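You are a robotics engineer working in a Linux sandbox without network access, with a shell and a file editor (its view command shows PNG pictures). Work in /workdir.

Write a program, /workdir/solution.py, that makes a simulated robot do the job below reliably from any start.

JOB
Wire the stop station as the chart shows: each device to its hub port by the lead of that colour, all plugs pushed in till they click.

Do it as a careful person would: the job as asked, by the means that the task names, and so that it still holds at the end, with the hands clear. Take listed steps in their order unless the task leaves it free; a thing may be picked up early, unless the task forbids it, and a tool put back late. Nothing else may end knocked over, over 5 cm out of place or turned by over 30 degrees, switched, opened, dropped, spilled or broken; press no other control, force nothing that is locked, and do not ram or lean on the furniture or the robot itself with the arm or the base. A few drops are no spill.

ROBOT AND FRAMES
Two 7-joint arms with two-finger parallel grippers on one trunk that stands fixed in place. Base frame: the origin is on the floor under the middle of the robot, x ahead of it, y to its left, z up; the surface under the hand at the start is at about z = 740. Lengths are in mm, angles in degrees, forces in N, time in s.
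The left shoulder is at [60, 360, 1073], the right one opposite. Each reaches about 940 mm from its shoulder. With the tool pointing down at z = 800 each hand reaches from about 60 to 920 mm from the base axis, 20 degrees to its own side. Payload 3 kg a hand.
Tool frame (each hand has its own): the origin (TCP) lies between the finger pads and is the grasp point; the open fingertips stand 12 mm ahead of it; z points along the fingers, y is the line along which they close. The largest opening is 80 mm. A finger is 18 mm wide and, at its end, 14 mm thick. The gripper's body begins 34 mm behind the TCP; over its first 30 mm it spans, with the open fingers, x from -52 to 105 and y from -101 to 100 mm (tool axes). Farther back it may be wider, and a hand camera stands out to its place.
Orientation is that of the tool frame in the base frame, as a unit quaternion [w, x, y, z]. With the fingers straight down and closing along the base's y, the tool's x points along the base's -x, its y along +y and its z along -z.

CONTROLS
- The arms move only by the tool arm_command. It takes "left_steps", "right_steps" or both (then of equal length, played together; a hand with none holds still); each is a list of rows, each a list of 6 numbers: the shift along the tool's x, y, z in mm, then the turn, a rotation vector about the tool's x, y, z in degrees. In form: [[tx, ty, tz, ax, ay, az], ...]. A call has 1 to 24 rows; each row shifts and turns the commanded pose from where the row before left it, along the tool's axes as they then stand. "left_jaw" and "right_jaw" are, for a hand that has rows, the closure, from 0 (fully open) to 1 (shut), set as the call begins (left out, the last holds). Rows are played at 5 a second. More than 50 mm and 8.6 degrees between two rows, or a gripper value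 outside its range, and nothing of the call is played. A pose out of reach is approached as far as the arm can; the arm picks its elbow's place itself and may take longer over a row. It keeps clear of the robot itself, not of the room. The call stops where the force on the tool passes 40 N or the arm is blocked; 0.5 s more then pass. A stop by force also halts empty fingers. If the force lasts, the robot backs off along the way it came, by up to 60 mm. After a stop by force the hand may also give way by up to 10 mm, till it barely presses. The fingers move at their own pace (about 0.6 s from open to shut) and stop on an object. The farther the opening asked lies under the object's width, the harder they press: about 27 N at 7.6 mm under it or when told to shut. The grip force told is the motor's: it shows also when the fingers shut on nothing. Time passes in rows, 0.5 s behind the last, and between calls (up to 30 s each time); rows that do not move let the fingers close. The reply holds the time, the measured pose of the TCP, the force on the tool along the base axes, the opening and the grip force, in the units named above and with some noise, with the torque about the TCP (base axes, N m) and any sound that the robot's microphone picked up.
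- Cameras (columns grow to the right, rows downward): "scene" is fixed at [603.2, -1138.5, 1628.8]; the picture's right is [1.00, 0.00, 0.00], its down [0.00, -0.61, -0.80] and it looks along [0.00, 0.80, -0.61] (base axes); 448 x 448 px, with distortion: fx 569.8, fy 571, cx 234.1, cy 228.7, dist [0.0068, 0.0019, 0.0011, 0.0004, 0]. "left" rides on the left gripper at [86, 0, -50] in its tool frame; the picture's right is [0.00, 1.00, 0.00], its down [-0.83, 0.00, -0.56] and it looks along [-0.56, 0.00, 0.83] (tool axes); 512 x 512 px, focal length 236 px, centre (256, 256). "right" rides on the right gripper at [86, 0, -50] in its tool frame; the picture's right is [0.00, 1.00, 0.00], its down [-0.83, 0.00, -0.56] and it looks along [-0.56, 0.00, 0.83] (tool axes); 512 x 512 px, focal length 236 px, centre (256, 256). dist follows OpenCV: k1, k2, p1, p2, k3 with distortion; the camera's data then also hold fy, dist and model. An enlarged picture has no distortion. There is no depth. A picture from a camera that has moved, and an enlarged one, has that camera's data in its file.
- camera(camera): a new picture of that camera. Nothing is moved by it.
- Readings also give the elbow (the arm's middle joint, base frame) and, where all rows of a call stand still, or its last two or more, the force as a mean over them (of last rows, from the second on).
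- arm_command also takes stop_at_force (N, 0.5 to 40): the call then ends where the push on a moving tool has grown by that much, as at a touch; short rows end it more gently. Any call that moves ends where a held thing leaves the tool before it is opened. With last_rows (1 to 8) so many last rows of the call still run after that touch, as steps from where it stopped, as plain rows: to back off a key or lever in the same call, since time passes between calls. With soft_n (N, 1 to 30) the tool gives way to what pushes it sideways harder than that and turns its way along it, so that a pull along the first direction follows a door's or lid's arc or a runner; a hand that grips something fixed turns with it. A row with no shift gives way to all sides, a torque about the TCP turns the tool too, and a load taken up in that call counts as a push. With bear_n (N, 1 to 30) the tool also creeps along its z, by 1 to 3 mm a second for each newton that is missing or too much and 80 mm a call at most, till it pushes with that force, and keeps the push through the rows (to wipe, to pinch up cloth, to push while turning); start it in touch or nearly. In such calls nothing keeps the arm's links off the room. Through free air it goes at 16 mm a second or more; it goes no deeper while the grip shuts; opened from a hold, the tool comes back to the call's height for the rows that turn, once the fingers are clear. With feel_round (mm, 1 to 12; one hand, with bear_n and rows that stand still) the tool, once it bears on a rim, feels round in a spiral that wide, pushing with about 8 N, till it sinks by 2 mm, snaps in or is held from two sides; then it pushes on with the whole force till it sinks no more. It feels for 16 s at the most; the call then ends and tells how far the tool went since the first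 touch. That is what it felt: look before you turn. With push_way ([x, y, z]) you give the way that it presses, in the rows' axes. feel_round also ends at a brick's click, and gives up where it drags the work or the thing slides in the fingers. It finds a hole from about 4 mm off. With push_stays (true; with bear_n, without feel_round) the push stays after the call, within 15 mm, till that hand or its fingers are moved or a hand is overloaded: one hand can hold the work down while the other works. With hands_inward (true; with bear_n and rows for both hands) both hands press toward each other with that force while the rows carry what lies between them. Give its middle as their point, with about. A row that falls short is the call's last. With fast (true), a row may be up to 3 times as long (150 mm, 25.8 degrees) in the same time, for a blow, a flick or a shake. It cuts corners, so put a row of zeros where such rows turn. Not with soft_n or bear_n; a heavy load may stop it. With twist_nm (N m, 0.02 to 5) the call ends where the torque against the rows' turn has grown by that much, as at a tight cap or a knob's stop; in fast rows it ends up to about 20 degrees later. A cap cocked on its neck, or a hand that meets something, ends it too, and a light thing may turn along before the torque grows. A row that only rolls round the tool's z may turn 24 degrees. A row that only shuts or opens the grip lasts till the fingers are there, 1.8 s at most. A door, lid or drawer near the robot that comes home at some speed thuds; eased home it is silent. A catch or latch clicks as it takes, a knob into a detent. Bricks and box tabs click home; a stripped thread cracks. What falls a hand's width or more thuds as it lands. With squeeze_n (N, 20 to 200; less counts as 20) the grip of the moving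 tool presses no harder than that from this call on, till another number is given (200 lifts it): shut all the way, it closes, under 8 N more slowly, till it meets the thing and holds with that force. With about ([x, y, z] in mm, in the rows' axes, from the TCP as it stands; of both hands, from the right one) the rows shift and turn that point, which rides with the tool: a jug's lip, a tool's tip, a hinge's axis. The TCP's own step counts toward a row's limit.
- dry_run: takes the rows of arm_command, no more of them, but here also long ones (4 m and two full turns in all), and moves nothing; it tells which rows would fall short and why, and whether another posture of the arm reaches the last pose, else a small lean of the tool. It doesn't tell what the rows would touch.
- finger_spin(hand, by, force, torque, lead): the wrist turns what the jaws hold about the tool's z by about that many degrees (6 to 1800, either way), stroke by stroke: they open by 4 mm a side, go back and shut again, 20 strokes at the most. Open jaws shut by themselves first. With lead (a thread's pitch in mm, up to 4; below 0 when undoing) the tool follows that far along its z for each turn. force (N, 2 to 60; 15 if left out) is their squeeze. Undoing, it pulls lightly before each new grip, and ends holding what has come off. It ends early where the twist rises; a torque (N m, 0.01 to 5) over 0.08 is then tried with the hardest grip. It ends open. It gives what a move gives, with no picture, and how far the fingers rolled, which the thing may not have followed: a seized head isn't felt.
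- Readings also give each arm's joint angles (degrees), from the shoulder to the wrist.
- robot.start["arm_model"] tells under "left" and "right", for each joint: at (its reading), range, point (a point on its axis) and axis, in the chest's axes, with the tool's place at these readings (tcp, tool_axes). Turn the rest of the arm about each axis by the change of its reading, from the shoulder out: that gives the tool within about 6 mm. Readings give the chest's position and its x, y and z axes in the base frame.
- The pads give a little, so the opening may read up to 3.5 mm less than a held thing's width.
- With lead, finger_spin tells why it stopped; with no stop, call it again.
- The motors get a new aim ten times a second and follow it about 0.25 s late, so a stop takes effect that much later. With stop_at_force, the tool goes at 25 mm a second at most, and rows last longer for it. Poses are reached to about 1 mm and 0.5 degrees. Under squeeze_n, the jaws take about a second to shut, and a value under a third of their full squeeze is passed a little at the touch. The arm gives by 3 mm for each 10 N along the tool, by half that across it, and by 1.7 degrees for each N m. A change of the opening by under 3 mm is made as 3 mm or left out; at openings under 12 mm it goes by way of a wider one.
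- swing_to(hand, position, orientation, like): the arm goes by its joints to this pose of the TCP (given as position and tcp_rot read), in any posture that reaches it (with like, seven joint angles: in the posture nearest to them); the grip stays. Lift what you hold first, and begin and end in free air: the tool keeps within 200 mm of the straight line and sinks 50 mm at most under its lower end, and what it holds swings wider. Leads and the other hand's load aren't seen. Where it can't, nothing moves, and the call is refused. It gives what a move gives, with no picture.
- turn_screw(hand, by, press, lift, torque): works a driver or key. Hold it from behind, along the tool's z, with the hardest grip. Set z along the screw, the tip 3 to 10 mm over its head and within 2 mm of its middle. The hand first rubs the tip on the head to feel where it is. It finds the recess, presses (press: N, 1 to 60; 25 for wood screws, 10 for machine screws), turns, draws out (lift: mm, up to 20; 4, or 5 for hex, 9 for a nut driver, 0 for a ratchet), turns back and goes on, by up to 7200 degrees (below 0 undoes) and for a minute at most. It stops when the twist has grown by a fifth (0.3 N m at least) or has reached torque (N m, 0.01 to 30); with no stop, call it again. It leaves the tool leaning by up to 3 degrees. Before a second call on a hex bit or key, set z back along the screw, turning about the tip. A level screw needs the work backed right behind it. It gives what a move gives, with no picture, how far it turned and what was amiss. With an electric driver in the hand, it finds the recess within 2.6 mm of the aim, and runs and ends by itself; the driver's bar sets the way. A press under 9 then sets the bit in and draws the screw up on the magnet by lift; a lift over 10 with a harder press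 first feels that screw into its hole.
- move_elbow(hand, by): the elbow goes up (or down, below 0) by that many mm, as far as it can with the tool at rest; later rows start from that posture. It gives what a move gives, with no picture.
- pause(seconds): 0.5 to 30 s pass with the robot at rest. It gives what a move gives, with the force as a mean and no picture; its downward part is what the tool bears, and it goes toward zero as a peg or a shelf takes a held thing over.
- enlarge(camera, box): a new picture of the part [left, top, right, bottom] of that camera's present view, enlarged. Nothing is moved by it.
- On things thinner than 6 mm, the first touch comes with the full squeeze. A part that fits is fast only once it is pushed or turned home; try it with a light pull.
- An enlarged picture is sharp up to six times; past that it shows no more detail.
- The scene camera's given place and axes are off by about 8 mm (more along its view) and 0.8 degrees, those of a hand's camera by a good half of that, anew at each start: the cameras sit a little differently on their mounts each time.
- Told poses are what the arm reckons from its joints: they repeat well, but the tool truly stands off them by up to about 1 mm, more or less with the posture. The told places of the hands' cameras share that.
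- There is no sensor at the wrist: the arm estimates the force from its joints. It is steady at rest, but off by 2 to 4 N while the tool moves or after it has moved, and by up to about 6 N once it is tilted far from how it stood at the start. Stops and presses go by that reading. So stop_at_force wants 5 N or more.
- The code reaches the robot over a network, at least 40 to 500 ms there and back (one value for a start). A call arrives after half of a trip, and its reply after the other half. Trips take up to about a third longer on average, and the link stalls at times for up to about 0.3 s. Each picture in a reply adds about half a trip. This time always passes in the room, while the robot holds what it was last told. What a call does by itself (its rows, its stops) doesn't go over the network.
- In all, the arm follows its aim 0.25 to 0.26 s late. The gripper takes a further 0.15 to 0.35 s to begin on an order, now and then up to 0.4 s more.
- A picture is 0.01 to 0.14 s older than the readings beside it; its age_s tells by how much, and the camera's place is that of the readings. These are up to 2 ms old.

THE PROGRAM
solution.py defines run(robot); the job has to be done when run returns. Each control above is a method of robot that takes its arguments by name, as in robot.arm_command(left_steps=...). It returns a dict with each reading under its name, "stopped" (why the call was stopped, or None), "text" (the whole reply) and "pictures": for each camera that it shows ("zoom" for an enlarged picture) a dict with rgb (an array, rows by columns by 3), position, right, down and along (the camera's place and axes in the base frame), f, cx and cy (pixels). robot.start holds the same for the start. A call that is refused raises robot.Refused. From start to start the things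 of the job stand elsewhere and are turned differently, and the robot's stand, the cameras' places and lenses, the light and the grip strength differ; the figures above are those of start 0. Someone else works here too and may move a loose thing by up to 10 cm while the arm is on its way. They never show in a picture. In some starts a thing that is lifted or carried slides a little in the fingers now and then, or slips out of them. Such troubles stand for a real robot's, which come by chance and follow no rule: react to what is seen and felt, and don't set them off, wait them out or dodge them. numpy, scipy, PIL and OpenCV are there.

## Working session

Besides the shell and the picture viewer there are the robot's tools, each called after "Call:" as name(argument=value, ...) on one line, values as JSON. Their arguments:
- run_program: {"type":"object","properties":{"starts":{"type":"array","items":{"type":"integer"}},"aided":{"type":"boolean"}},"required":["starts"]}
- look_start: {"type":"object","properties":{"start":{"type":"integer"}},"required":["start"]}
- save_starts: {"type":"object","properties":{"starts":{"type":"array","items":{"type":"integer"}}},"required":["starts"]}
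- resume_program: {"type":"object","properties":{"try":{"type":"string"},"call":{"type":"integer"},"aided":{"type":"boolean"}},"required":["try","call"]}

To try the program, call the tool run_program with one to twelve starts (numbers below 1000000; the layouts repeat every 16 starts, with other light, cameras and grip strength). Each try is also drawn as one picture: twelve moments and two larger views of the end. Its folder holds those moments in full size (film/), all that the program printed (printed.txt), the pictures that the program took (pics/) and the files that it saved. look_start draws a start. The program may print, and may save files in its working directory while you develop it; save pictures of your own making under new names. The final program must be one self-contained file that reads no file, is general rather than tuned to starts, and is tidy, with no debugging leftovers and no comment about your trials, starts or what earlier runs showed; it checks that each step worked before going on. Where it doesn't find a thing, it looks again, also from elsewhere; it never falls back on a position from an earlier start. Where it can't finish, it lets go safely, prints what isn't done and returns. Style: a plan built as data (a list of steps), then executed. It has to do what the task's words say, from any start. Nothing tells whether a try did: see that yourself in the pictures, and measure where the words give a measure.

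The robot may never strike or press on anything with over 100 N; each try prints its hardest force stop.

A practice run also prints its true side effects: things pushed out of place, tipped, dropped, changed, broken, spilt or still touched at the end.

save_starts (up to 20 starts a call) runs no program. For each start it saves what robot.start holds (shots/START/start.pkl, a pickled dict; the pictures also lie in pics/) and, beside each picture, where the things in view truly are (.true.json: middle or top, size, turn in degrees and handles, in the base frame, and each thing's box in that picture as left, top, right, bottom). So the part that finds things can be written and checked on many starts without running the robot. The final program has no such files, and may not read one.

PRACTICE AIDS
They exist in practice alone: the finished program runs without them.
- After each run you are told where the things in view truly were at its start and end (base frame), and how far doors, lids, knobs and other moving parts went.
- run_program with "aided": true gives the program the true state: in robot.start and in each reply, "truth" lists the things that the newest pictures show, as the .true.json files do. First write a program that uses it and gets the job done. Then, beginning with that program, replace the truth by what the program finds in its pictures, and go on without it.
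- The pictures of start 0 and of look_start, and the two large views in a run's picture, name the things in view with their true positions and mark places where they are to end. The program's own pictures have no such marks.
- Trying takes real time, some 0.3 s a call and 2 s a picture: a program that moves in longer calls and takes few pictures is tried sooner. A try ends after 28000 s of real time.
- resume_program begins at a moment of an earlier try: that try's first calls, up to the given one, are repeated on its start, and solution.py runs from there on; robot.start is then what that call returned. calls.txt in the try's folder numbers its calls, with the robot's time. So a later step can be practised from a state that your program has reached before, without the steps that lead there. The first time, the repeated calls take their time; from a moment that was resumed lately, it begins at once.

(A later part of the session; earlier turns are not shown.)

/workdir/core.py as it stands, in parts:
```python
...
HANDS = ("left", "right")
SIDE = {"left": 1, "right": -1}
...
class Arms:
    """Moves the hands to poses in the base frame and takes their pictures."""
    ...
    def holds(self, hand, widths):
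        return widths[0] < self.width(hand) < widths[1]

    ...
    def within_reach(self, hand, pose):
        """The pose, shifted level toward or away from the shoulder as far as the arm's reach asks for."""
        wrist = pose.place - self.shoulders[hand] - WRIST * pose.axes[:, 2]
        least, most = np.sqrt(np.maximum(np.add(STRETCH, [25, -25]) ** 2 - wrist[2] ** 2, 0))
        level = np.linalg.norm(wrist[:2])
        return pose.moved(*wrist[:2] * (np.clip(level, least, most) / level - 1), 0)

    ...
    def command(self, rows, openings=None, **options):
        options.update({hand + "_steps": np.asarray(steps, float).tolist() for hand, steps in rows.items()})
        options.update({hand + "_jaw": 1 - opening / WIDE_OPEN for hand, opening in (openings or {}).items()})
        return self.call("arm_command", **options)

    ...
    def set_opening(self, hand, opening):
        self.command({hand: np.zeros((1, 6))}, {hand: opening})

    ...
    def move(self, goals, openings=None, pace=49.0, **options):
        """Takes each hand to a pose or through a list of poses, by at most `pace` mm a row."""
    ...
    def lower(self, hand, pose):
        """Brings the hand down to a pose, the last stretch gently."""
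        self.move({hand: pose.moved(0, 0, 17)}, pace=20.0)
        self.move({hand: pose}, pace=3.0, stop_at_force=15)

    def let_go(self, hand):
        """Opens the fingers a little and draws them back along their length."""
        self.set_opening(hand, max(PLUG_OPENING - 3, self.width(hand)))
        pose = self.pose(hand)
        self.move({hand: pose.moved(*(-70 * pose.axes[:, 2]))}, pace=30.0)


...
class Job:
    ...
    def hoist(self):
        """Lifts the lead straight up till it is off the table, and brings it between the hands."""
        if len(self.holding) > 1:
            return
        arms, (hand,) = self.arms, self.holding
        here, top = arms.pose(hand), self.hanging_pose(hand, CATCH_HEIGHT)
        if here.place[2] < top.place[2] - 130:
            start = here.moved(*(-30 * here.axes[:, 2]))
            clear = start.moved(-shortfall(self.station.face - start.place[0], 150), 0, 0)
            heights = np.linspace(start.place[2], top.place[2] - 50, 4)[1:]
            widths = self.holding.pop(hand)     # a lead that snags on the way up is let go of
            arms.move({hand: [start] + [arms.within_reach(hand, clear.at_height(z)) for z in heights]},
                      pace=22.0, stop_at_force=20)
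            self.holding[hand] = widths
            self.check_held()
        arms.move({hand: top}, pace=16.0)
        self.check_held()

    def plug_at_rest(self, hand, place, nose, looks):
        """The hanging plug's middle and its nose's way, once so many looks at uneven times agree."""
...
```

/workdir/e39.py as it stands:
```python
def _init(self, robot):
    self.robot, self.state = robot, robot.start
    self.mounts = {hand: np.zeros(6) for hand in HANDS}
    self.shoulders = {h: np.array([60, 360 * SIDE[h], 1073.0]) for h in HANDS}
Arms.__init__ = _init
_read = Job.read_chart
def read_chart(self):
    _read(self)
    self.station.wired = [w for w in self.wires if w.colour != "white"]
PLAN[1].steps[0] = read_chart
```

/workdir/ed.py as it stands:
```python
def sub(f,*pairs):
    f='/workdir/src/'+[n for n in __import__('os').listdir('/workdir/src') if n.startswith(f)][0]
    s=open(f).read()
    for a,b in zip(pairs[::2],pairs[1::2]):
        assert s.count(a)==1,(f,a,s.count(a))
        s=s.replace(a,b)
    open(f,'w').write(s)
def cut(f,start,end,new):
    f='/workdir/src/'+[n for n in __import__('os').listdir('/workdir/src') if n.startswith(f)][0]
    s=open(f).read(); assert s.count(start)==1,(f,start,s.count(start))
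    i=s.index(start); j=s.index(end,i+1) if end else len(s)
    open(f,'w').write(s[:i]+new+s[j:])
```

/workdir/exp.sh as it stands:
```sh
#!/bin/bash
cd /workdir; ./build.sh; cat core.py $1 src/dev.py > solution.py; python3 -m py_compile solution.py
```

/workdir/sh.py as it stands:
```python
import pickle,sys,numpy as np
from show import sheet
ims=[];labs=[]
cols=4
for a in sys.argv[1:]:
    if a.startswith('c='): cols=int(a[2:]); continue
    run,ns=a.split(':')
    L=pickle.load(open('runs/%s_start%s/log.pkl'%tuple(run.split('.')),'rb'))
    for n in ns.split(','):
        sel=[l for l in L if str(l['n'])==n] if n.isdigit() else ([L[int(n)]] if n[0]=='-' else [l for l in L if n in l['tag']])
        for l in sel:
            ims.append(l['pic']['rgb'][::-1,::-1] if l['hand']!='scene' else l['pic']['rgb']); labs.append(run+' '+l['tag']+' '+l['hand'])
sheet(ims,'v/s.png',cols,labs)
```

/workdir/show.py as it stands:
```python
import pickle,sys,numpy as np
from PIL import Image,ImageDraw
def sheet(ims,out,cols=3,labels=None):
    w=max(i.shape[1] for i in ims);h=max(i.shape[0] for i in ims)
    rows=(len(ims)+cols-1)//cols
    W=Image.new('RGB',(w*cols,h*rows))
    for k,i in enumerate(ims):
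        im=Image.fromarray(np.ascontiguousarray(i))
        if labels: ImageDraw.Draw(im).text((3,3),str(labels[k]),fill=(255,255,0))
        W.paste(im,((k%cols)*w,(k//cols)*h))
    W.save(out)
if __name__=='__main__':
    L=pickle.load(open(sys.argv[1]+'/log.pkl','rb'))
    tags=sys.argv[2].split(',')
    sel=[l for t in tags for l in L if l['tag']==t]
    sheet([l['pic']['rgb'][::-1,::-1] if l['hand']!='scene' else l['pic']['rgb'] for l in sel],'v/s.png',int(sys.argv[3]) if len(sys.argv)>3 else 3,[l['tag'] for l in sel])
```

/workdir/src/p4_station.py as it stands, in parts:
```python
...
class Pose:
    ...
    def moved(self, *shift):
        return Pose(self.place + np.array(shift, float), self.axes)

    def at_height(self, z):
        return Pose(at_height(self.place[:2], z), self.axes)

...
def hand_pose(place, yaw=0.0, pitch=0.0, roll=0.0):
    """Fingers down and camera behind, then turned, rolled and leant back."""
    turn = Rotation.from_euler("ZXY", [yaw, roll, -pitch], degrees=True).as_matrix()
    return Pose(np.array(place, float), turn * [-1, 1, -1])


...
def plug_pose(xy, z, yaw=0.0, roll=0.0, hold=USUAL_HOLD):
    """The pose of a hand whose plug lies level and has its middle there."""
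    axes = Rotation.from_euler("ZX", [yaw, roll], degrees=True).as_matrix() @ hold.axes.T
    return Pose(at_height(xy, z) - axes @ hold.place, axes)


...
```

Call:
resume_program(try="038_start80", call=269, aided=true)

```text
start 80: the program ran to its end; ended at 1049 s after 204 calls; force stops 1, the hardest at 49 N; side effects: none; picture: runs/039_start80/film.png
truly, at the start (base frame, mm): yellow lead middle [609.0, -226.0, 743.0]; yellow plug middle [724.0, -191.0, 747.0], turned -86.0 degrees; yellow plug middle [728.0, -243.0, 747.0], turned -86.0 degrees; green lead middle [442.0, 309.0, 743.0]; green plug middle [555.0, 351.0, 747.0], turned -82.0 degrees; green plug middle [562.0, 299.0, 747.0], turned -82.0 degrees; red lead middle [630.0, -397.0, 743.0]; red plug middle [748.0, -374.0, 747.0], turned -91.0 degrees; red plug middle [747.0, -426.0, 747.0], turned -91.0 degrees; blue lead middle [528.0, -24.0, 743.0]; blue plug middle [607.0, 67.0, 747.0], turned -54.0 degrees; blue plug middle [638.0, 25.0, 747.0], turned -53.0 degrees; white lead middle [607.0, 101.0, 743.0]; white plug middle [708.0, 100.0, 747.0], turned -79.0 degrees; white plug middle [718.0, 49.0, 747.0], turned -79.0 degrees
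truly, at the end (base frame, mm): yellow lead middle [645.0, 173.0, 772.0]; yellow plug middle [727.0, 75.0, 785.0], turned 90.0 degrees; yellow plug middle [727.0, 275.0, 785.0], turned 86.0 degrees; green lead middle [624.0, 106.0, 767.0]; green plug middle [727.0, 200.0, 785.0], turned -90.0 degrees; green plug middle [726.0, -5.0, 785.0], turned 90.0 degrees; red lead middle [636.0, -14.0, 766.0]; red plug middle [726.0, 115.0, 785.0], turned 87.0 degrees; red plug middle [726.0, -130.0, 785.0], turned -90.0 degrees; blue lead middle [631.0, -83.0, 768.0]; blue plug middle [726.0, -205.0, 785.0], turned -91.0 degrees; blue plug middle [726.0, 35.0, 784.0], turned 92.0 degrees; white lead middle [646.0, -168.0, 771.0]; white plug middle [727.0, -280.0, 785.0], turned -90.0 degrees; white plug middle [727.0, -45.0, 785.0], turned 90.0 degrees; wiring chart middle [1062.0, 119.0, 873.0], turned -73.0 degrees
Trouble: stopped in row 10 (left hand): the force on the tool changed by as much as was asked; the commanded pose now lies on the row's line, as far along as the tool got.
Trouble: a yellow plug has come out.
Trouble: stopped in row 23 (left hand): the force on the tool changed by as much as was asked; the commanded pose now lies on the row's line, as far along as the tool got.
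All leads are plugged in as the chart shows.
```

```bash
cd /workdir && cut -c1-210 runs/039_start80/trace.txt | grep -v 'FIT\|HANG\|camera\|enlarge' | sed -n '25,175p'
```

```text
  # [(178, 0), (176, 1), (139, 2), (199, 3), (45, 4)]
  # [81. 68. 69. 71. 77.] [62. 44. 49. 42. 49.]
  # [94. 93. 95. 91. 94.] [67. 78. 79. 73. 58.]
  # [(168, 0), (179, 1), (141, 2), (197, 3), (54, 4)]
  # [83. 72. 73. 74. 79.] [59. 47. 51. 44. 53.]
  # [93. 93. 94. 92. 93.] [68. 78. 78. 76. 61.]
  # [Wire(colour='yellow', device=0, port=3, seats={}), Wire(colour='green', device=1, port=5, seats={}), Wire(colour='red', device=7, port=2, seats={}), Wire(colour='blue', device=8, port=4, seats={}), Wire(co
  # choose_lead
28 t 614.7 l [505.2, 237.7, 1039.4] F [1.4, 0.4, 0.6] w 79.6   
28 t 614.7 r [505.3, -201.7, 1040.0] F [0.7, 0.8, -0.6] w 79.9   
  #  white 58.7 cord left 12.0 tail 110 at [613. 134.] -31 BLIND open 17
  #  WAY white cord left 12.0 tail 110 at [613. 134.] -31 BLIND open 17 
      white [] buried 0
  # take_lead
31 t 618.2 l [613.2, 135.1, 838.4] F [0.6, -0.7, 0.9] w 17.3   
31 t 618.2 r [483.3, -420.7, 1001.1] F [1.9, -0.2, 0.2] w 79.9   
33 t 620.1 l [613.6, 133.8, 770.0] F [0.2, 1.1, -0.4] w 17.3   
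34 t 622.3 l [613.9, 134.2, 753.5] F [-0.1, 0.8, 0.0] w 17.3   
35 t 623.6 l [613.9, 134.1, 753.6] F [-0.2, 1.3, 0.0] w 3.2   
  # draw_out
36 t 630.6 l [601.1, 136.1, 896.0] F [7.2, -0.1, -7.1] w 2.9  stopped in row 10 (left hand): the force on the tool changed by as much as was asked; the commanded pose now lies on the row's line, as far along as
  # TROUBLE draw_out stopped in row 10 (left hand): the force on the tool changed by as much as was asked; the commanded pose now lies on the row's line, as far along as the tool got 
  # keep_one_hold
39 t 632.8 l [603.4, 138.4, 892.8] F [5.7, 1.2, -4.7] w 25.6   
40 t 634.1 l [604.9, 142.3, 927.9] F [-1.2, 2.1, 0.0] w 25.9  stopped in row 4 (left hand): the force on the tool passed its limit at 49 N (the readings are from after the stop); the commanded pose is now the m
  # pull_out
  # start_afresh
  # clear_hands
41 t 635.4 l [605.3, 140.6, 939.1] F [0.0, 0.8, -0.1] w 23.0   
  # choose_lead
42 t 637.1 l [544.1, 138.4, 1021.3] F [-0.4, 0.7, 0.1] w 79.6   
42 t 637.1 r [544.3, -302.3, 1020.3] F [1.2, -0.8, -0.5] w 79.9   
  #  white 45.8 cord right 5.2 tail 140 at [535. 151.] 44 plug(684,112,2 deg,0.69)
  #  WAY white cord right 5.2 tail 140 at [535. 151.] 44 plug(684,112,2 deg,0.69) 
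      white ['plug(723,91,20 deg,0.85)44', 'plug(684,112,2 deg,0.69)44'] buried 0
  # take_lead
45 t 641.9 l [484.1, 571.1, 1000.4] F [0.0, -0.3, 0.3] w 79.6   
45 t 641.9 r [536.3, 151.1, 836.8] F [2.1, 0.6, -0.8] w 19.8   
47 t 643.8 r [534.9, 151.6, 770.9] F [2.3, 1.0, -1.1] w 19.8   
48 t 646.0 r [534.8, 150.5, 753.3] F [0.1, 0.6, 0.4] w 19.8   
49 t 647.2 r [534.8, 150.5, 753.3] F [0.4, 0.4, 0.6] w 3.2   
  # draw_out
  # hoist
50 t 660.2 r [535.9, 149.8, 1061.0] F [1.8, -1.0, -1.1] w 3.2   thud
51 t 663.7 r [574.4, -0.0, 1110.8] F [1.2, 0.8, -1.6] w 3.2   
  # catch_plug
52 t 668.2 l [598.4, 119.1, 884.7] F [1.0, -0.7, 0.6] w 79.6   
54 t 677.2 l [583.3, 93.9, 884.8] F [0.6, -0.3, 1.1] w 79.6   
56 t 680.3 l [603.6, 56.7, 894.1] F [0.1, -0.9, 0.5] w 79.6   
60 t 685.8 l [594.6, 38.1, 892.9] F [0.0, -2.1, 0.7] w 79.6   
66 t 694.9 l [572.5, 0.1, 894.2] F [-0.4, -0.6, 1.2] w 79.6   
67 t 696.5 l [572.4, 0.6, 894.5] F [0.0, -1.2, 0.7] w 13.3  held [ 10.5  -0.2 -11.8] tilt 25  
  # put_cord_down
68 t 700.8 r [571.8, -164.4, 859.8] F [0.1, 0.1, -1.2] w 3.2   
69 t 703.5 r [571.8, -164.6, 860.1] F [-1.1, 0.0, -0.2] w 79.9   
70 t 708.5 r [485.5, -420.2, 999.3] F [2.5, 2.3, -2.0] w 79.9   
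  # hoist
71 t 721.8 l [582.9, 24.1, 1199.4] F [-1.2, -0.6, -0.5] w 13.3  held [ 11.1   0.2 -12.7] tilt 25  
72 t 726.4 l [573.9, -52.0, 1248.8] F [-0.6, 1.4, -0.1] w 13.3  held [ 11.5  -0.4 -11.8] tilt 92  
  # catch_plug
73 t 730.2 r [598.8, -119.3, 882.8] F [3.1, -1.7, 2.6] w 79.9   
75 t 739.0 r [584.1, -93.3, 884.3] F [4.7, -1.6, 2.2] w 79.9   
77 t 742.0 r [567.6, -116.8, 891.8] F [3.3, -0.9, 1.7] w 79.9   
81 t 747.1 r [561.5, -105.1, 894.1] F [3.7, 0.6, 0.6] w 79.9   
87 t 756.1 r [539.9, -66.4, 894.8] F [3.8, -0.9, 0.8] w 79.9   
88 t 758.0 r [539.8, -66.5, 894.9] F [4.2, -0.5, 1.1] w 13.7  held [ 8.4 -0.  -7.5] tilt 10  
  # carry_to_rail
89 t 761.4 l [605.4, 140.4, 1071.4] F [-0.4, -0.1, 0.7] w 13.3  held [ 10.6  -0.4 -12.4] tilt 92  
90 t 770.9 l [632.6, 76.8, 978.2] F [-0.6, 1.6, -0.3] w 13.3  held [ 11.4   0.3 -12.2] tilt 92  
90 t 770.9 r [636.9, -194.8, 882.3] F [-0.3, 0.7, -1.2] w 13.7  held [ 9.1 -0.2 -7.3] tilt 90  
91 t 778.6 l [674.6, -21.0, 837.5] F [-0.1, 2.3, 0.7] w 13.3  held [ 11.4   0.1 -12.5] tilt 92  
91 t 778.6 r [684.2, -279.8, 838.3] F [0.1, 1.3, -0.3] w 13.7  held [ 8.8 -0.2 -7.3] tilt 90  
  #  HOLD [ 10.    0.6 -11.6   2.1  -0.5] 67.80469
  # plug_into_device
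93 t 780.8 r [683.6, -278.8, 801.1] F [-0.2, 0.0, -0.6] w 13.7  held [ 9.4 -0.2 -7.1] tilt 90  
  #  HOLD [ 8.2 -0.2 -7.8  0.3 -0.1] 70.00229
95 t 783.1 r [699.3, -281.1, 792.5] F [1.0, -0.5, -0.5] w 13.7  held [ 8.7  0.1 -7.5] tilt 90  
96 t 788.2 r [720.1, -280.2, 791.7] F [0.2, -1.2, -2.6] w 13.7  held [ 7.1  0.2 -6.4] tilt 90 stopped in row 4 (right hand): it sank and bears again, or is held from two sides; the commanded pose is now the mea
  # [20.8 -0.4 -1. ]
97 t 789.4 r [720.2, -280.2, 791.7] F [-0.5, -0.6, -1.7] w 25.6   
98 t 790.8 r [698.5, -280.6, 857.4] F [-0.7, -0.5, -0.7] w 25.6   
99 t 793.3 r [485.3, -464.5, 1000.4] F [1.1, 0.2, -2.9] w 25.6   
  # plug_into_hub
100 t 794.1 l [684.8, -44.1, 833.1] F [-1.5, 0.2, 1.0] w 13.3  held [ 11.2   0.1 -12.1] tilt 92  
101 t 795.4 l [684.5, -46.3, 801.1] F [-0.7, 1.4, 1.3] w 13.3  held [ 11.5   0.3 -12.1] tilt 92  
  #  HOLD [ 10.1   0.4 -12.    2.   -0.4] 69.32797
103 t 797.5 l [698.5, -45.2, 797.2] F [0.1, -0.3, 0.5] w 13.3  held [ 10.9   0.1 -11.8] tilt 90  
104 t 801.9 l [717.4, -45.5, 797.4] F [-1.0, 1.2, 1.3] w 13.0  held [ 10.8   0.3 -11.4] tilt 90 stopped in row 4 (left hand): it sank and bears again, or is held from two sides; the commanded pose is now the me
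  # [18.5  0.2  0.2]
105 t 803.0 l [717.4, -45.5, 797.4] F [-0.4, 0.5, 1.0] w 26.3   
106 t 804.6 l [700.2, -46.0, 865.0] F [0.4, 0.9, 0.9] w 26.3   
  # inspect
107 t 805.6 l [700.1, -46.0, 889.8] F [0.7, 1.0, 0.9] w 26.3   
108 t 808.3 l [625.1, 148.0, 940.1] F [0.3, 1.7, 0.0] w 79.9   
108 t 808.3 r [625.4, -152.0, 939.8] F [-0.2, -0.4, -1.1] w 79.9   
111 t 810.2 l [655.1, 197.5, 969.4] F [0.2, 0.9, 0.9] w 79.9   
111 t 810.2 r [654.1, -202.1, 969.9] F [0.5, 1.9, -2.0] w 79.9   
  # TROUBLE inspect a yellow plug has come out 
  # keep_one_hold
  # pull_out
  # start_afresh
  # clear_hands
  # choose_lead
116 t 812.6 l [544.8, 138.0, 1020.0] F [0.2, 0.9, 0.1] w 79.9   
116 t 812.6 r [545.3, -301.6, 1020.6] F [2.1, 1.8, -1.8] w 79.9   
119 t 814.6 r [546.2, -302.0, 1020.1] F [1.6, 0.4, 0.2] w 79.9   
  #  yellow 0.2 take left 0.4 tail 0 at [546.  49.] -120 plug(541,41,-120 deg,0.97)
  #  WAY yellow take left 0.4 tail 0 at [546.  49.] -120 plug(541,41,-120 deg,0.97) 
      yellow ['plug(541,41,-120 deg,0.97)33', 'plug(740,292,3 deg,0.69)41'] buried 0
  # take_lead
120 t 820.5 l [552.7, 61.3, 835.4] F [-0.5, 0.9, 0.9] w 29.2   
120 t 820.5 r [484.3, -419.7, 1000.2] F [0.7, 0.7, -0.2] w 79.9   
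  #  plug(541,41,-120 deg,0.97) plug(543,44,-120 deg,0.81)
122 t 822.5 l [547.7, 51.7, 772.3] F [0.1, 0.8, 0.6] w 29.2   
123 t 824.7 l [547.7, 51.9, 755.9] F [1.6, 1.0, 1.3] w 29.2   
124 t 826.0 l [547.8, 52.0, 756.1] F [1.5, 1.2, 1.6] w 13.7  held [13.8  0.1 -9.1] tilt 90  
  # draw_out
  # hoist
125 t 842.3 l [557.1, 68.1, 1128.7] F [3.9, 6.3, -8.8] w 13.7  held [ 9.6 -0.4 -7.6] tilt 141 stopped in row 23 (left hand): the force on the tool changed by as much as was asked; the commanded pose now lies on
  # TROUBLE hoist stopped in row 23 (left hand): the force on the tool changed by as much as was asked; the commanded pose now lies on the row's line, as far along as the tool got 
  # keep_one_hold
128 t 844.8 l [557.4, 69.5, 1126.1] F [-0.7, 0.4, 1.0] w 25.6   thud
129 t 846.2 l [567.2, 86.1, 1197.8] F [1.0, -0.8, 1.3] w 25.6   
  # pull_out
  # start_afresh
  # clear_hands
  # choose_lead
130 t 851.8 l [523.9, 327.5, 1011.0] F [0.2, -0.1, 1.1] w 79.9   
130 t 851.8 r [524.7, -112.2, 1009.6] F [0.6, -0.1, 0.6] w 79.9   
  #  yellow 0.8 cord left 3.8 tail 70 at [531. 119.] -53 plug(616,71,-13 deg,0.88)
  #  WAY yellow cord left 3.8 tail 70 at [531. 119.] -53 plug(616,71,-13 deg,0.88) 
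      yellow ['plug(616,71,-13 deg,0.88)44', 'plug(741,265,13 deg,0.67)44'] buried 0
  # take_lead
133 t 856.1 l [531.5, 119.6, 836.9] F [-0.4, 1.3, 1.1] w 19.8   
133 t 856.1 r [486.1, -420.2, 1001.0] F [1.0, -0.5, -0.7] w 79.9   
135 t 858.0 l [532.3, 120.3, 770.8] F [-0.4, 0.6, 2.3] w 19.8   
136 t 860.2 l [532.2, 119.9, 754.1] F [-1.0, 1.6, 0.6] w 19.8   
137 t 861.5 l [532.2, 119.8, 754.2] F [-1.0, 1.4, 0.7] w 3.2   
  # draw_out
  # hoist
138 t 877.2 l [532.5, 119.5, 1130.8] F [-0.3, 0.3, -1.1] w 3.2   pop
139 t 880.2 l [576.4, 0.7, 1180.7] F [-1.1, 1.4, 0.5] w 3.2   
  # catch_plug
140 t 884.1 r [598.1, -118.9, 883.3] F [3.8, -1.6, 0.7] w 79.9   
142 t 892.9 r [584.3, -93.5, 884.4] F [2.5, -1.4, 1.9] w 79.9   
144 t 896.4 r [582.0, -43.9, 877.0] F [4.4, -1.9, -0.7] w 79.9   
148 t 902.2 r [572.5, -34.0, 876.5] F [6.0, -0.7, 1.4] w 79.9   
154 t 912.2 r [550.5, 6.2, 876.3] F [5.2, -1.0, 0.8] w 79.9   
155 t 914.0 r [550.6, 6.0, 876.2] F [5.3, -1.1, 0.7] w 13.7  held [11.3 -0.1 -8.7] tilt 26  
  # put_cord_down
156 t 919.1 l [548.6, 171.3, 845.5] F [0.1, 0.1, 0.2] w 3.2   
```

```bash
cd /workdir && python3 sh.py c=3 039.80:32,37,38,43,117,126; ls runs/039_start80/film
```

```text
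00_0s.png
01_37s.png
02_77s.png
03_115s.png
04_165s.png
05_234s.png
06_328s.png
07_467s.png
08_660s.png
09_779s.png
10_927s.png
11_1049s.png
```

View /workdir/v/s.png

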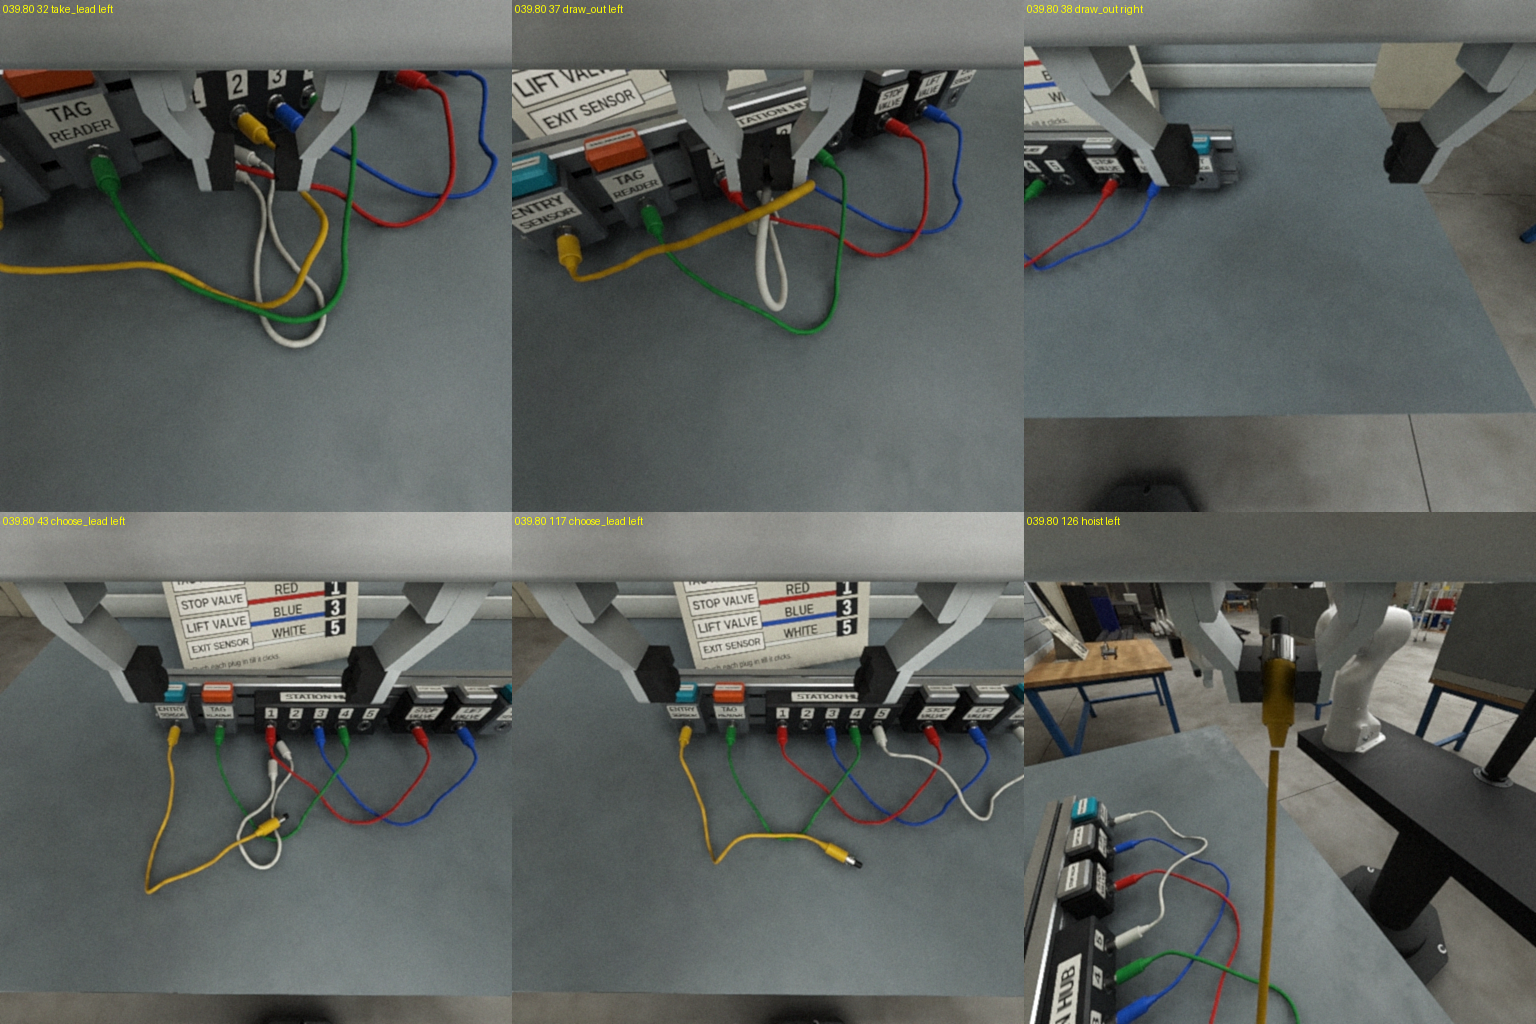

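```bash
cd /workdir && python3 - <<'E'
from ed import *
sub('p6','''            widths = self.holding.pop(hand)     # a lead that snags on the way up is let go of
            arms.move({hand: [start] + [arms.within_reach(hand, clear.at_height(z)) for z in heights]},
                      pace=22.0, stop_at_force=20)
            self.holding[hand] = widths
''','''            try:
                arms.move({hand: [start] + [arms.within_reach(hand, clear.at_height(z)) for z in heights]},
                          pace=22.0, stop_at_force=15)
            except Trouble:
                if arms.holds(hand, self.holding.pop(hand)):    # it has snagged: back down, to let go with slack
                    arms.move({hand: start}, pace=22.0)
                raise
''')
E
./exp.sh e39.py
```

```text
(no output)
```

Call:
resume_program(try="038_start80", call=269, aided=true)

```text
start 80: the program ran to its end; ended at 824 s after 117 calls; force stops 0; side effects: none; picture: runs/040_start80/film.png
truly, at the start (base frame, mm): yellow lead middle [609.0, -226.0, 743.0]; yellow plug middle [724.0, -191.0, 747.0], turned -86.0 degrees; yellow plug middle [728.0, -243.0, 747.0], turned -86.0 degrees; green lead middle [442.0, 309.0, 743.0]; green plug middle [555.0, 351.0, 747.0], turned -82.0 degrees; green plug middle [562.0, 299.0, 747.0], turned -82.0 degrees; red lead middle [630.0, -397.0, 743.0]; red plug middle [748.0, -374.0, 747.0], turned -91.0 degrees; red plug middle [747.0, -426.0, 747.0], turned -91.0 degrees; blue lead middle [528.0, -24.0, 743.0]; blue plug middle [607.0, 67.0, 747.0], turned -54.0 degrees; blue plug middle [638.0, 25.0, 747.0], turned -53.0 degrees; white lead middle [607.0, 101.0, 743.0]; white plug middle [708.0, 100.0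, 747.0], turned -79.0 degrees; white plug middle [718.0, 49.0, 747.0], turned -79.0 degrees
truly, at the end (base frame, mm): yellow lead middle [623.0, 167.0, 769.0]; yellow plug middle [726.0, 274.0, 785.0], turned -88.0 degrees; yellow plug middle [725.0, 75.0, 786.0], turned 91.0 degrees; green lead middle [623.0, 103.0, 767.0]; green plug middle [727.0, 200.0, 785.0], turned -90.0 degrees; green plug middle [726.0, -5.0, 785.0], turned 91.0 degrees; red lead middle [634.0, -12.0, 764.0]; red plug middle [726.0, 115.0, 785.0], turned 87.0 degrees; red plug middle [726.0, -130.0, 785.0], turned -90.0 degrees; blue lead middle [633.0, -83.0, 762.0]; blue plug middle [726.0, -205.0, 785.0], turned -91.0 degrees; blue plug middle [726.0, 35.0, 784.0], turned 92.0 degrees; white lead middle [642.0, -162.0, 768.0]; white plug middle [727.0, -280.0, 785.0], turned -91.0 degrees; white plug middle [726.0, -45.0, 785.0], turned -89.0 degrees; wiring chart middle [1062.0, 119.0, 873.0], turned -73.0 degrees
Trouble: stopped in row 10 (left hand): the force on the tool changed by as much as was asked; the commanded pose now lies on the row's line, as far along as the tool got.
Trouble: the white lead lay hemmed in and had to be drawn out.
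All leads are plugged in as the chart shows.
```

```bash
cd /workdir && cut -c1-170 runs/040_start80/trace.txt | grep -v 'FIT\|HANG\|camera\|enlarge' | sed -n '35,95p'; python3 sh.py c=4 040.80:38,44,48,57,58,61,62
```

```text
  #  white 59.3 cord left 11.9 tail 110 at [610. 135.] -29 BLIND open 17
  #  WAY white cord left 11.9 tail 110 at [610. 135.] -29 BLIND open 17 
      white [] buried 0
  # take_lead
31 t 616.5 l [608.6, 135.7, 837.0] F [0.3, 1.6, -0.4] w 17.3   
31 t 616.5 r [483.9, -420.9, 999.8] F [-0.5, -0.6, -1.8] w 79.9   
33 t 618.4 l [610.6, 136.6, 769.9] F [0.7, -0.2, 0.4] w 17.3   
34 t 620.6 l [610.6, 137.2, 754.2] F [1.4, 0.3, -0.1] w 17.3   
35 t 621.9 l [610.6, 137.2, 754.3] F [1.2, 0.4, 0.2] w 3.6   
  # draw_out
36 t 628.5 l [599.0, 137.6, 889.4] F [6.9, 0.0, -6.5] w 3.2  stopped in row 10 (left hand): the force on the tool changed by as much as was asked; the commanded pose now 
37 t 630.5 l [606.3, 135.1, 786.3] F [-0.3, 1.3, 0.2] w 3.6   
  # TROUBLE draw_out stopped in row 10 (left hand): the force on the tool changed by as much as was asked; the commanded pose now lies on the row's line, as far along as 
  # keep_one_hold
40 t 632.2 l [606.3, 135.3, 786.4] F [-0.1, 1.1, -0.2] w 26.6   
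41 t 633.6 l [606.1, 135.8, 856.2] F [-1.3, -0.3, 0.4] w 26.3   
  # pull_out
  # start_afresh
  # clear_hands
42 t 634.8 l [606.1, 136.0, 940.0] F [0.2, 0.6, -0.6] w 26.3   
  # choose_lead
43 t 636.6 l [544.8, 138.5, 1020.1] F [-1.0, 1.0, -0.9] w 79.6   
43 t 636.6 r [544.7, -301.4, 1019.7] F [-0.4, -0.7, -0.9] w 79.9   
  #  white 54.4 cord left 11.0 tail 110 at [642. 134.] -63 BLIND open 19
  #  WAY white cord left 11.0 tail 110 at [642. 134.] -63 BLIND open 19 
      white ['plug(721,95,-7 deg,0.77)44'] buried 0
  # take_lead
46 t 641.3 l [642.5, 132.5, 837.6] F [0.3, 0.9, 1.2] w 19.1   
46 t 641.3 r [484.6, -420.4, 999.4] F [0.6, 0.5, -2.4] w 79.9   
48 t 643.3 l [637.1, 130.2, 770.5] F [-0.6, 1.4, 0.9] w 19.1   
49 t 645.6 l [637.5, 130.6, 755.7] F [-1.7, 2.7, 5.2] w 19.1   
50 t 646.6 l [637.1, 130.2, 753.6] F [-0.5, 1.3, 0.8] w 2.9   
  # draw_out
51 t 661.1 l [595.7, 130.4, 1091.1] F [-0.2, 0.8, -0.1] w 2.9   
52 t 664.1 l [576.1, -0.2, 1141.4] F [0.4, 2.1, -1.2] w 2.9   
53 t 669.5 l [575.0, 270.1, 1141.2] F [-0.3, 0.0, 0.4] w 2.9   
54 t 675.1 l [559.1, 462.5, 892.9] F [0.9, 0.4, 0.5] w 2.9   
55 t 678.3 l [557.8, 475.2, 780.0] F [0.2, 0.5, 0.6] w 2.9   
56 t 679.6 l [557.7, 475.3, 780.0] F [0.3, 0.6, 0.6] w 25.9   
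57 t 681.0 l [558.2, 475.7, 850.2] F [-0.1, 0.0, -0.6] w 25.9   
  # TROUBLE draw_out the white lead lay hemmed in and had to be drawn out 
  # keep_one_hold
60 t 682.2 l [558.2, 475.6, 849.9] F [-0.1, 0.0, -0.6] w 25.9   
61 t 683.7 l [557.7, 475.4, 919.8] F [-0.3, 1.2, 0.0] w 25.9   
  # pull_out
  # start_afresh
  # clear_hands
62 t 684.7 l [557.4, 475.8, 940.4] F [0.9, 1.7, -0.9] w 25.9   
  # choose_lead
63 t 687.2 l [525.4, 328.3, 1010.2] F [-0.4, 1.7, 0.2] w 79.9   
63 t 687.2 r [525.8, -112.0, 1009.5] F [1.1, 0.2, -0.9] w 79.9   
  #  white 0.0 take left 0.1 tail 0 at [605. 302.] -27 plug(613,298,-27 deg,0.95)
  #  WAY white take left 0.1 tail 0 at [605. 302.] -27 plug(613,298,-27 deg,0.95) 
      white ['plug(637,515,39 deg,0.96)44', 'plug(613,298,-27 deg,0.95)44'] buried 0
  # take_lead
66 t 691.0 l [591.0, 309.1, 835.5] F [0.7, -0.5, 1.9] w 29.2   
66 t 691.0 r [485.5, -420.9, 1000.3] F [1.3, 0.0, -0.5] w 79.9   
  #  plug(613,298,-27 deg,0.95) plug(611,300,-27 deg,0.85)
68 t 693.1 l [603.6, 303.6, 772.0] F [0.1, 1.1, 1.9] w 29.2   
69 t 695.3 l [603.4, 303.5, 755.9] F [0.0, 0.7, 1.6] w 29.2   
70 t 696.7 l [603.4, 303.8, 755.9] F [-0.1, 0.6, 1.0] w 13.7  held [12.1 -0.3 -8.9] tilt 90  
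```

View /workdir/v/s.png

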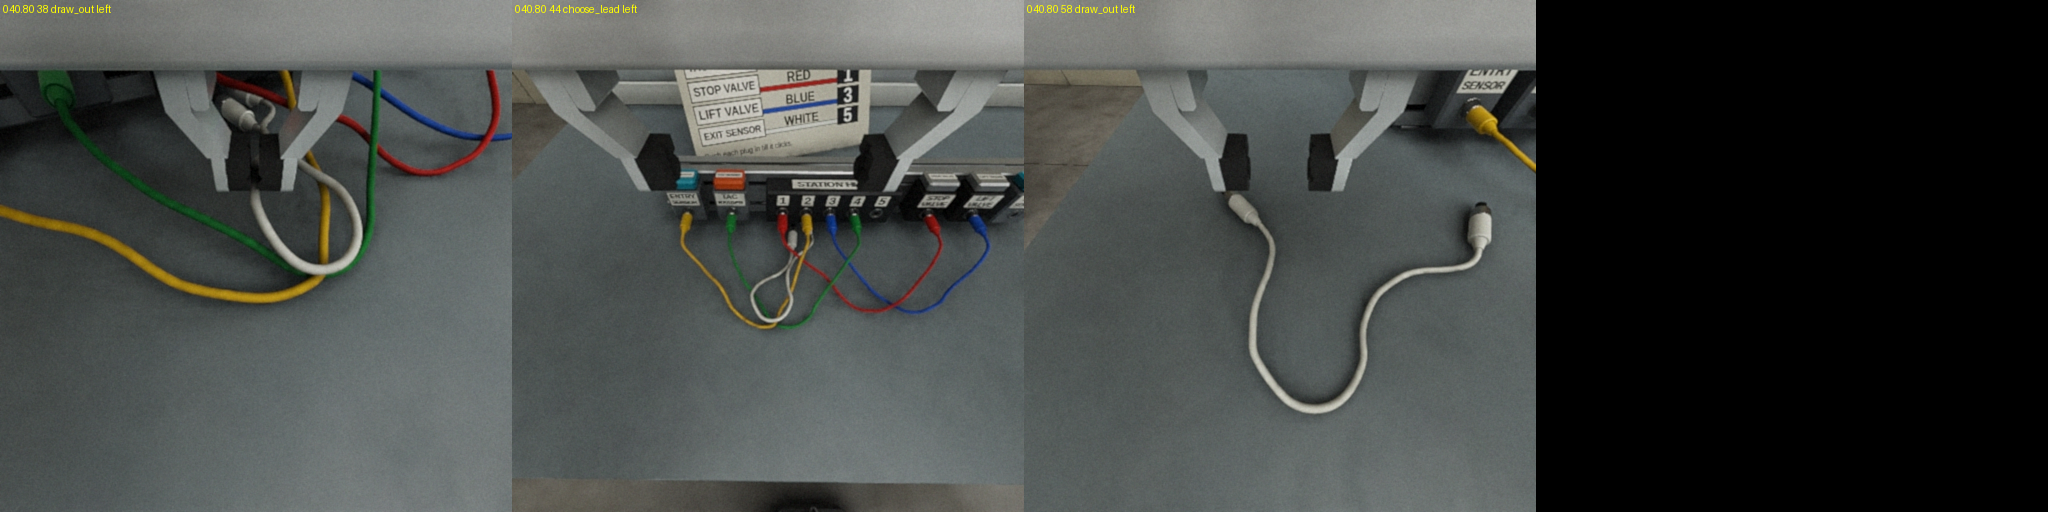

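```bash
cd /workdir && grep -c pop runs/040_start80/trace.txt; grep -n pop runs/039_start80/trace.txt | cut -c1-60; grep -l pop runs/03[3-8]*/trace.txt; tail -3 runs/040_start80/calls.txt; head -3 runs/040_start80/calls.txt; cat > e40.py <<'E'
def run(robot):
    arms = Arms.__new__(Arms); arms.robot, arms.state = robot, robot.start
    arms.mounts = {hand: np.zeros(6) for hand in HANDS}
    arms.shoulders = {h: np.array([60, 360 * SIDE[h], 1073.0]) for h in HANDS}
    def show(tag, rep):
        print(tag, rep.get("heard"), rep["right_position"], rep["right_wrist_force"], [t["centre"] for t in rep.get("truth") or [] if t["name"] == "yellow plug"])
    arms.move({"left": hand_pose([480, 520, 1000])})
    seat = plug_pose((725.5, 75), 785)
    arms.move({"right": seat.moved(*(-70 * seat.axes[:, 2]))}, {"right": 26})
    arms.lower("right", seat); show("there", arms.state)
    arms.set_opening("right", 0); show("shut", arms.state)
    show("push", arms.command({"right": np.zeros((12, 6))}, bear_n=26, push_way=seat.axes[0].tolist()))
    arms.move({"right": seat}); show("back", arms.state)
    for i in range(14):
        arms.command({"right": [[*(-0.7 * seat.axes[0]), 0, 0, 0]]}); show("pull", arms.state)
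    arms.let_go("right"); show("end", arms.state)
E
./exp.sh e40.py
```

```text
0
70:40 t 634.1 l [604.9, 142.3, 927.9] F [-1.2, 2.1, 0.0] w 2
242:138 t 877.2 l [532.5, 119.5, 1130.8] F [-0.3, 0.3, -1.1]
runs/035_start61/trace.txt
runs/035_start71/trace.txt
384 824.0 s arm_command
385 824.2 s camera
386 824.4 s camera
1 1.4 s arm_command
2 1.5 s camera
3 1.7 s camera
```

Call:
resume_program(try="040_start80", call=384, aided=true)

```text
start 80: the program ran to its end; ended at 853 s after 23 calls; force stops 0; side effects: none; picture: runs/041_start80/film.png
truly, at the start (base frame, mm): yellow lead middle [609.0, -226.0, 743.0]; yellow plug middle [724.0, -191.0, 747.0], turned -86.0 degrees; yellow plug middle [728.0, -243.0, 747.0], turned -86.0 degrees; green lead middle [442.0, 309.0, 743.0]; green plug middle [555.0, 351.0, 747.0], turned -82.0 degrees; green plug middle [562.0, 299.0, 747.0], turned -82.0 degrees; red lead middle [630.0, -397.0, 743.0]; red plug middle [748.0, -374.0, 747.0], turned -91.0 degrees; red plug middle [747.0, -426.0, 747.0], turned -91.0 degrees; blue lead middle [528.0, -24.0, 743.0]; blue plug middle [607.0, 67.0, 747.0], turned -54.0 degrees; blue plug middle [638.0, 25.0, 747.0], turned -53.0 degrees; white lead middle [607.0, 101.0, 743.0]; white plug middle [708.0, 100.0, 747.0], turned -79.0 degrees; white plug middle [718.0, 49.0, 747.0], turned -79.0 degrees
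truly, at the end (base frame, mm): yellow lead middle [624.0, 166.0, 769.0]; yellow plug middle [726.0, 274.0, 785.0], turned -88.0 degrees; yellow plug middle [726.0, 75.0, 786.0], turned 91.0 degrees; green lead middle [623.0, 102.0, 767.0]; green plug middle [727.0, 200.0, 785.0], turned -90.0 degrees; green plug middle [726.0, -5.0, 785.0], turned 91.0 degrees; red lead middle [634.0, -12.0, 764.0]; red plug middle [726.0, 115.0, 785.0], turned 87.0 degrees; red plug middle [726.0, -130.0, 785.0], turned -90.0 degrees; blue lead middle [632.0, -83.0, 763.0]; blue plug middle [726.0, -205.0, 785.0], turned -91.0 degrees; blue plug middle [726.0, 35.0, 784.0], turned 92.0 degrees; white lead middle [642.0, -162.0, 769.0]; white plug middle [727.0, -280.0, 785.0], turned -91.0 degrees; white plug middle [726.0, -45.0, 785.0], turned -89.0 degrees; wiring chart middle [1062.0, 119.0, 873.0], turned -73.0 degrees
there None [716.6, 74.7, 792.6] [1.2, 1.9, -1.7] [[726.0, 274.0, 785.0], [725.0, 75.0, 786.0]]
shut None [716.6, 74.8, 792.6] [1.5, 2.5, -1.8] [[726.0, 274.0, 785.0], [725.0, 75.0, 786.0]]
push None [719.2, 75.0, 791.2] [-26.4, -8.0, 3.5] [[726.0, 274.0, 785.0], [727.0, 75.0, 785.0]]
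back None [719.2, 74.9, 791.1] [-13.2, -3.9, -1.9] [[726.0, 274.0, 785.0], [727.0, 75.0, 785.0]]
pull None [719.2, 74.9, 791.1] [-13.7, -4.2, -1.7] [[726.0, 274.0, 785.0], [727.0, 75.0, 785.0]]
pull None [719.2, 74.9, 791.1] [-10.5, -3.1, -1.7] [[726.0, 274.0, 785.0], [727.0, 75.0, 785.0]]
pull None [719.2, 74.8, 791.1] [-7.5, -2.0, -2.2] [[726.0, 274.0, 785.0], [727.0, 75.0, 785.0]]
pull None [719.2, 74.8, 791.1] [-4.1, -0.6, -3.1] [[726.0, 274.0, 785.0], [727.0, 75.0, 785.0]]
pull None [719.2, 74.8, 791.1] [-4.4, -0.9, -2.7] [[726.0, 274.0, 785.0], [727.0, 75.0, 785.0]]
pull None [719.2, 74.8, 791.1] [-1.5, 0.4, -3.8] [[726.0, 274.0, 785.0], [727.0, 75.0, 785.0]]
pull None [719.1, 74.7, 791.1] [0.1, 1.3, -6.1] [[726.0, 274.0, 785.0], [727.0, 75.0, 785.0]]
pull None [719.1, 74.7, 791.1] [-0.5, 1.1, -5.9] [[726.0, 274.0, 785.0], [727.0, 75.0, 785.0]]
pull None [719.1, 74.7, 791.2] [2.1, 1.6, -7.7] [[726.0, 274.0, 785.0], [727.0, 75.0, 785.0]]
pull None [719.1, 74.6, 791.2] [4.1, 2.0, -6.9] [[726.0, 274.0, 785.0], [727.0, 75.0, 785.0]]
pull None [719.1, 74.5, 791.4] [6.8, 2.6, -7.1] [[726.0, 274.0, 785.0], [727.0, 75.0, 785.0]]
pull None [719.1, 74.5, 791.5] [7.2, 3.1, -7.5] [[726.0, 274.0, 785.0], [727.0, 75.0, 785.0]]
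pull None [718.9, 74.5, 792.2] [9.6, 3.2, -7.9] [[726.0, 274.0, 785.0], [726.0, 75.0, 785.0]]
pull None [718.4, 74.4, 792.2] [11.7, 4.3, -4.2] [[726.0, 274.0, 785.0], [726.0, 75.0, 785.0]]
end None [690.3, 73.5, 858.9] [1.9, 0.5, -2.7] [[726.0, 274.0, 785.0], [726.0, 75.0, 786.0]]
```

```bash
cd /workdir && python3 sm.py 035 61 71; grep -B3 -A3 pop runs/035_start61/trace.txt | cut -c1-250; grep -B3 -A3 pop runs/035_start71/trace.txt | cut -c1-250
```

```text
start61 (13) OK 
    30:red-Cr(200) 
    !65 catch_plug stopped in row 5 (right hand): the arm was blocked (hand on something outside); the commanded pose is now t
    * 
    !112 plug_into_hub the red plug does not click in 
    [left 113] [pop 119] 
    !141 carry_to_rail the red lead has slipped out 
    * 
    !184 plug_into_hub a red plug sits badly in the fingers 
    [pop 193] [left 194] 
    !196 start_afresh stopped in row 1 (right hand): the held thing left the tool; the commanded pose is now the measured one 
    [left 196] 
    !200 hoist the red lead has slipped out 
    205:red-Cl(190) 
    !252 catch_plug the red lead was missed 
    
    !272 catch_plug the red lead was missed 
    
    !294 catch_plug the red lead was missed 
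    308:green-Cl(200) [left 318] 
    !320 catch_plug stopped in row 8 (left hand): the held thing left the tool; the commanded pose is now the measured one 
    [left 320] 323:blue-Cl(110) * * 389:white-Cl(200) [left 409] 
    !411 catch_plug stopped in row 5 (left hand): the held thing left the tool; the commanded pose is now the measured one 
    [left 411] 417:white-Tl(2.0) * * 465:red-Tr(0.9) 
    !469 take_lead the red lead does not lie as it did 
    475:red-Tr(0.4) 
    !479 take_lead the red lead does not lie as it did 
    485:red-Tr(1.1) 
    !489 take_lead the red lead does not lie as it did 
    495:red-Cr(110) 
    !562 catch_plug the hanging red plug is not seen at rest 
    576:yellow-Cr(60) * * 646:green-Tr(3.3) 
    !651 take_lead the green lead does not lie as it did 
    658:red-Cr(-60) * 
    !721 plug_into_hub a red plug sits badly in the fingers 
    [pop 730] * 
    !777 plug_into_hub a red plug sits badly in the fingers 
    [pop 786] * * 841:green-Tr(2.2) [left 848] 
    !850 hoist stopped in row 8 (right hand): the held thing left the tool; the commanded pose is now the measured one 
    [left 850] 858:green-Tr(1.5) * *
start71 (7) OK 
    30:blue-Cr(200) * 
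    !114 plug_into_hub a blue plug sits badly in the fingers 
    [pop 123] 
    !144 catch_plug the blue lead was missed 
    * 
    !190 plug_into_hub a blue plug sits badly in the fingers 
    [pop 199] * 
    !238 plug_into_hub the left hand did not arrive 
    [pop 247] 261:red-Cr(170) * * 330:blue-Cl(200) 
    !338 take_lead the blue lead was missed 
    345:blue-Cr(170) 
    !395 plug_into_device a blue plug sits badly in the fingers 
    * * 441:white-Cl(150) * * 507:green-Tl(0.0) * * 562:yellow-Cr(50) * *
116 t 267.3 r [713.3, -130.6, 811.3] F [0.5, -0.7, 1.1] w 25.7   
117 t 269.5 r [713.2, -130.1, 794.6] F [-1.5, -0.4, 0.7] w 25.7   
118 t 270.8 r [713.5, -130.5, 794.4] F [-0.9, -0.4, -0.1] w 13.7  held [14.4  0.4 -7.9] tilt 90  
119 t 273.6 r [680.2, -130.6, 794.5] F [1.3, -2.7, -0.6] w 13.7  held [13.7  0.5 -8.1] tilt 90  pop
  # start_afresh
  # clear_hands
  # choose_lead
--
190 t 451.6 r [711.2, -129.9, 812.7] F [-2.8, -1.1, -0.2] w 25.7   
191 t 453.8 r [711.9, -129.7, 793.7] F [-0.5, -1.1, 0.4] w 25.7   
192 t 455.0 r [711.8, -129.6, 793.6] F [-1.0, -1.5, 0.3] w 13.7  held [15.5 -0.1 -5.9] tilt 90  
193 t 457.8 r [679.1, -130.6, 795.6] F [0.8, -1.5, 0.1] w 14.8  held [16.2 -0.2 -5.7] tilt 95  pop
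  # start_afresh
194 t 458.4 r [679.2, -130.6, 797.9] F [-0.8, -1.5, -0.4] w 0.0  stopped in row 1 (right hand): the held thing left the tool; the commanded pose is now the measured one 
195 camera left
--
727 t 1649.2 r [713.4, -131.2, 809.9] F [-1.8, -0.6, -2.6] w 25.7   
728 t 1651.5 r [713.0, -131.0, 792.3] F [-1.6, -0.7, -1.5] w 25.7   
729 t 1652.7 r [713.1, -131.0, 792.5] F [-1.5, -0.7, -1.1] w 14.0  held [13.4  0.8 -6.7] tilt 90  
730 t 1655.5 r [681.4, -131.4, 792.5] F [-1.3, -1.2, -3.9] w 14.0  held [14.   0.2 -6.6] tilt 90  pop
  # start_afresh
  # clear_hands
  # choose_lead
--
783 t 1791.3 r [712.0, -130.3, 809.2] F [-1.5, -1.4, -0.8] w 25.7   
784 t 1793.5 r [712.0, -130.8, 791.5] F [-1.9, -1.7, 0.1] w 25.7   
785 t 1794.8 r [711.8, -131.0, 791.4] F [-2.2, -0.8, -0.1] w 14.0  held [14.8  0.1 -4.9] tilt 90  
786 t 1797.6 r [680.5, -130.4, 791.8] F [-0.9, 0.5, -2.2] w 14.0  held [15.1  0.4 -5.3] tilt 89  pop
  # start_afresh
  # clear_hands
  # choose_lead
120 t 286.1 r [712.7, -204.3, 811.5] F [-0.3, 0.2, -1.1] w 25.7   
121 t 288.5 r [713.5, -205.1, 793.4] F [0.8, 0.6, -1.2] w 25.7   
122 t 289.9 r [713.4, -205.4, 793.5] F [0.4, 0.3, -1.2] w 13.7  held [13.  -0.6 -7.9] tilt 89  
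123 t 293.0 r [682.1, -204.6, 793.7] F [-0.7, -0.4, -0.8] w 13.7  held [13.3 -0.4 -8.1] tilt 89  pop
  # start_afresh
  # clear_hands
  # choose_lead
--
196 t 490.2 r [710.6, -204.4, 810.4] F [-0.3, 0.5, -1.4] w 25.7   
197 t 492.6 r [710.8, -204.1, 793.8] F [0.7, 0.1, -1.3] w 25.7   
198 t 494.0 r [710.8, -204.2, 793.9] F [0.5, 0.1, -1.1] w 13.7  held [15.6 -0.7 -8.2] tilt 90  
199 t 497.1 r [678.6, -205.1, 793.1] F [1.2, 0.0, -1.1] w 13.7  held [15.9  0.1 -8.3] tilt 90  pop
  # start_afresh
  # clear_hands
  # choose_lead
--
244 t 620.3 r [708.2, -205.2, 812.3] F [0.0, 0.7, -0.7] w 25.7   
245 t 622.7 r [707.9, -204.6, 794.8] F [1.2, 0.2, 0.0] w 25.7   
246 t 624.1 r [707.9, -204.4, 794.8] F [1.2, 0.7, 0.0] w 13.4  held [18.8 -0.6 -7.2] tilt 89  
247 t 627.2 r [676.4, -204.2, 795.1] F [1.3, 0.1, -0.8] w 13.4  held [19.3 -0.8 -7.5] tilt 89  pop
  # start_afresh
248 t 632.9 r [594.4, -205.3, 1179.4] F [-0.2, -0.4, -0.9] w 13.4  held [19.3  0.4 -7.8] tilt 89  
249 t 634.1 r [594.3, -204.9, 1198.4] F [-1.0, -0.5, -1.2] w 13.4  held [19.4 -0.  -7.8] tilt 89  
```

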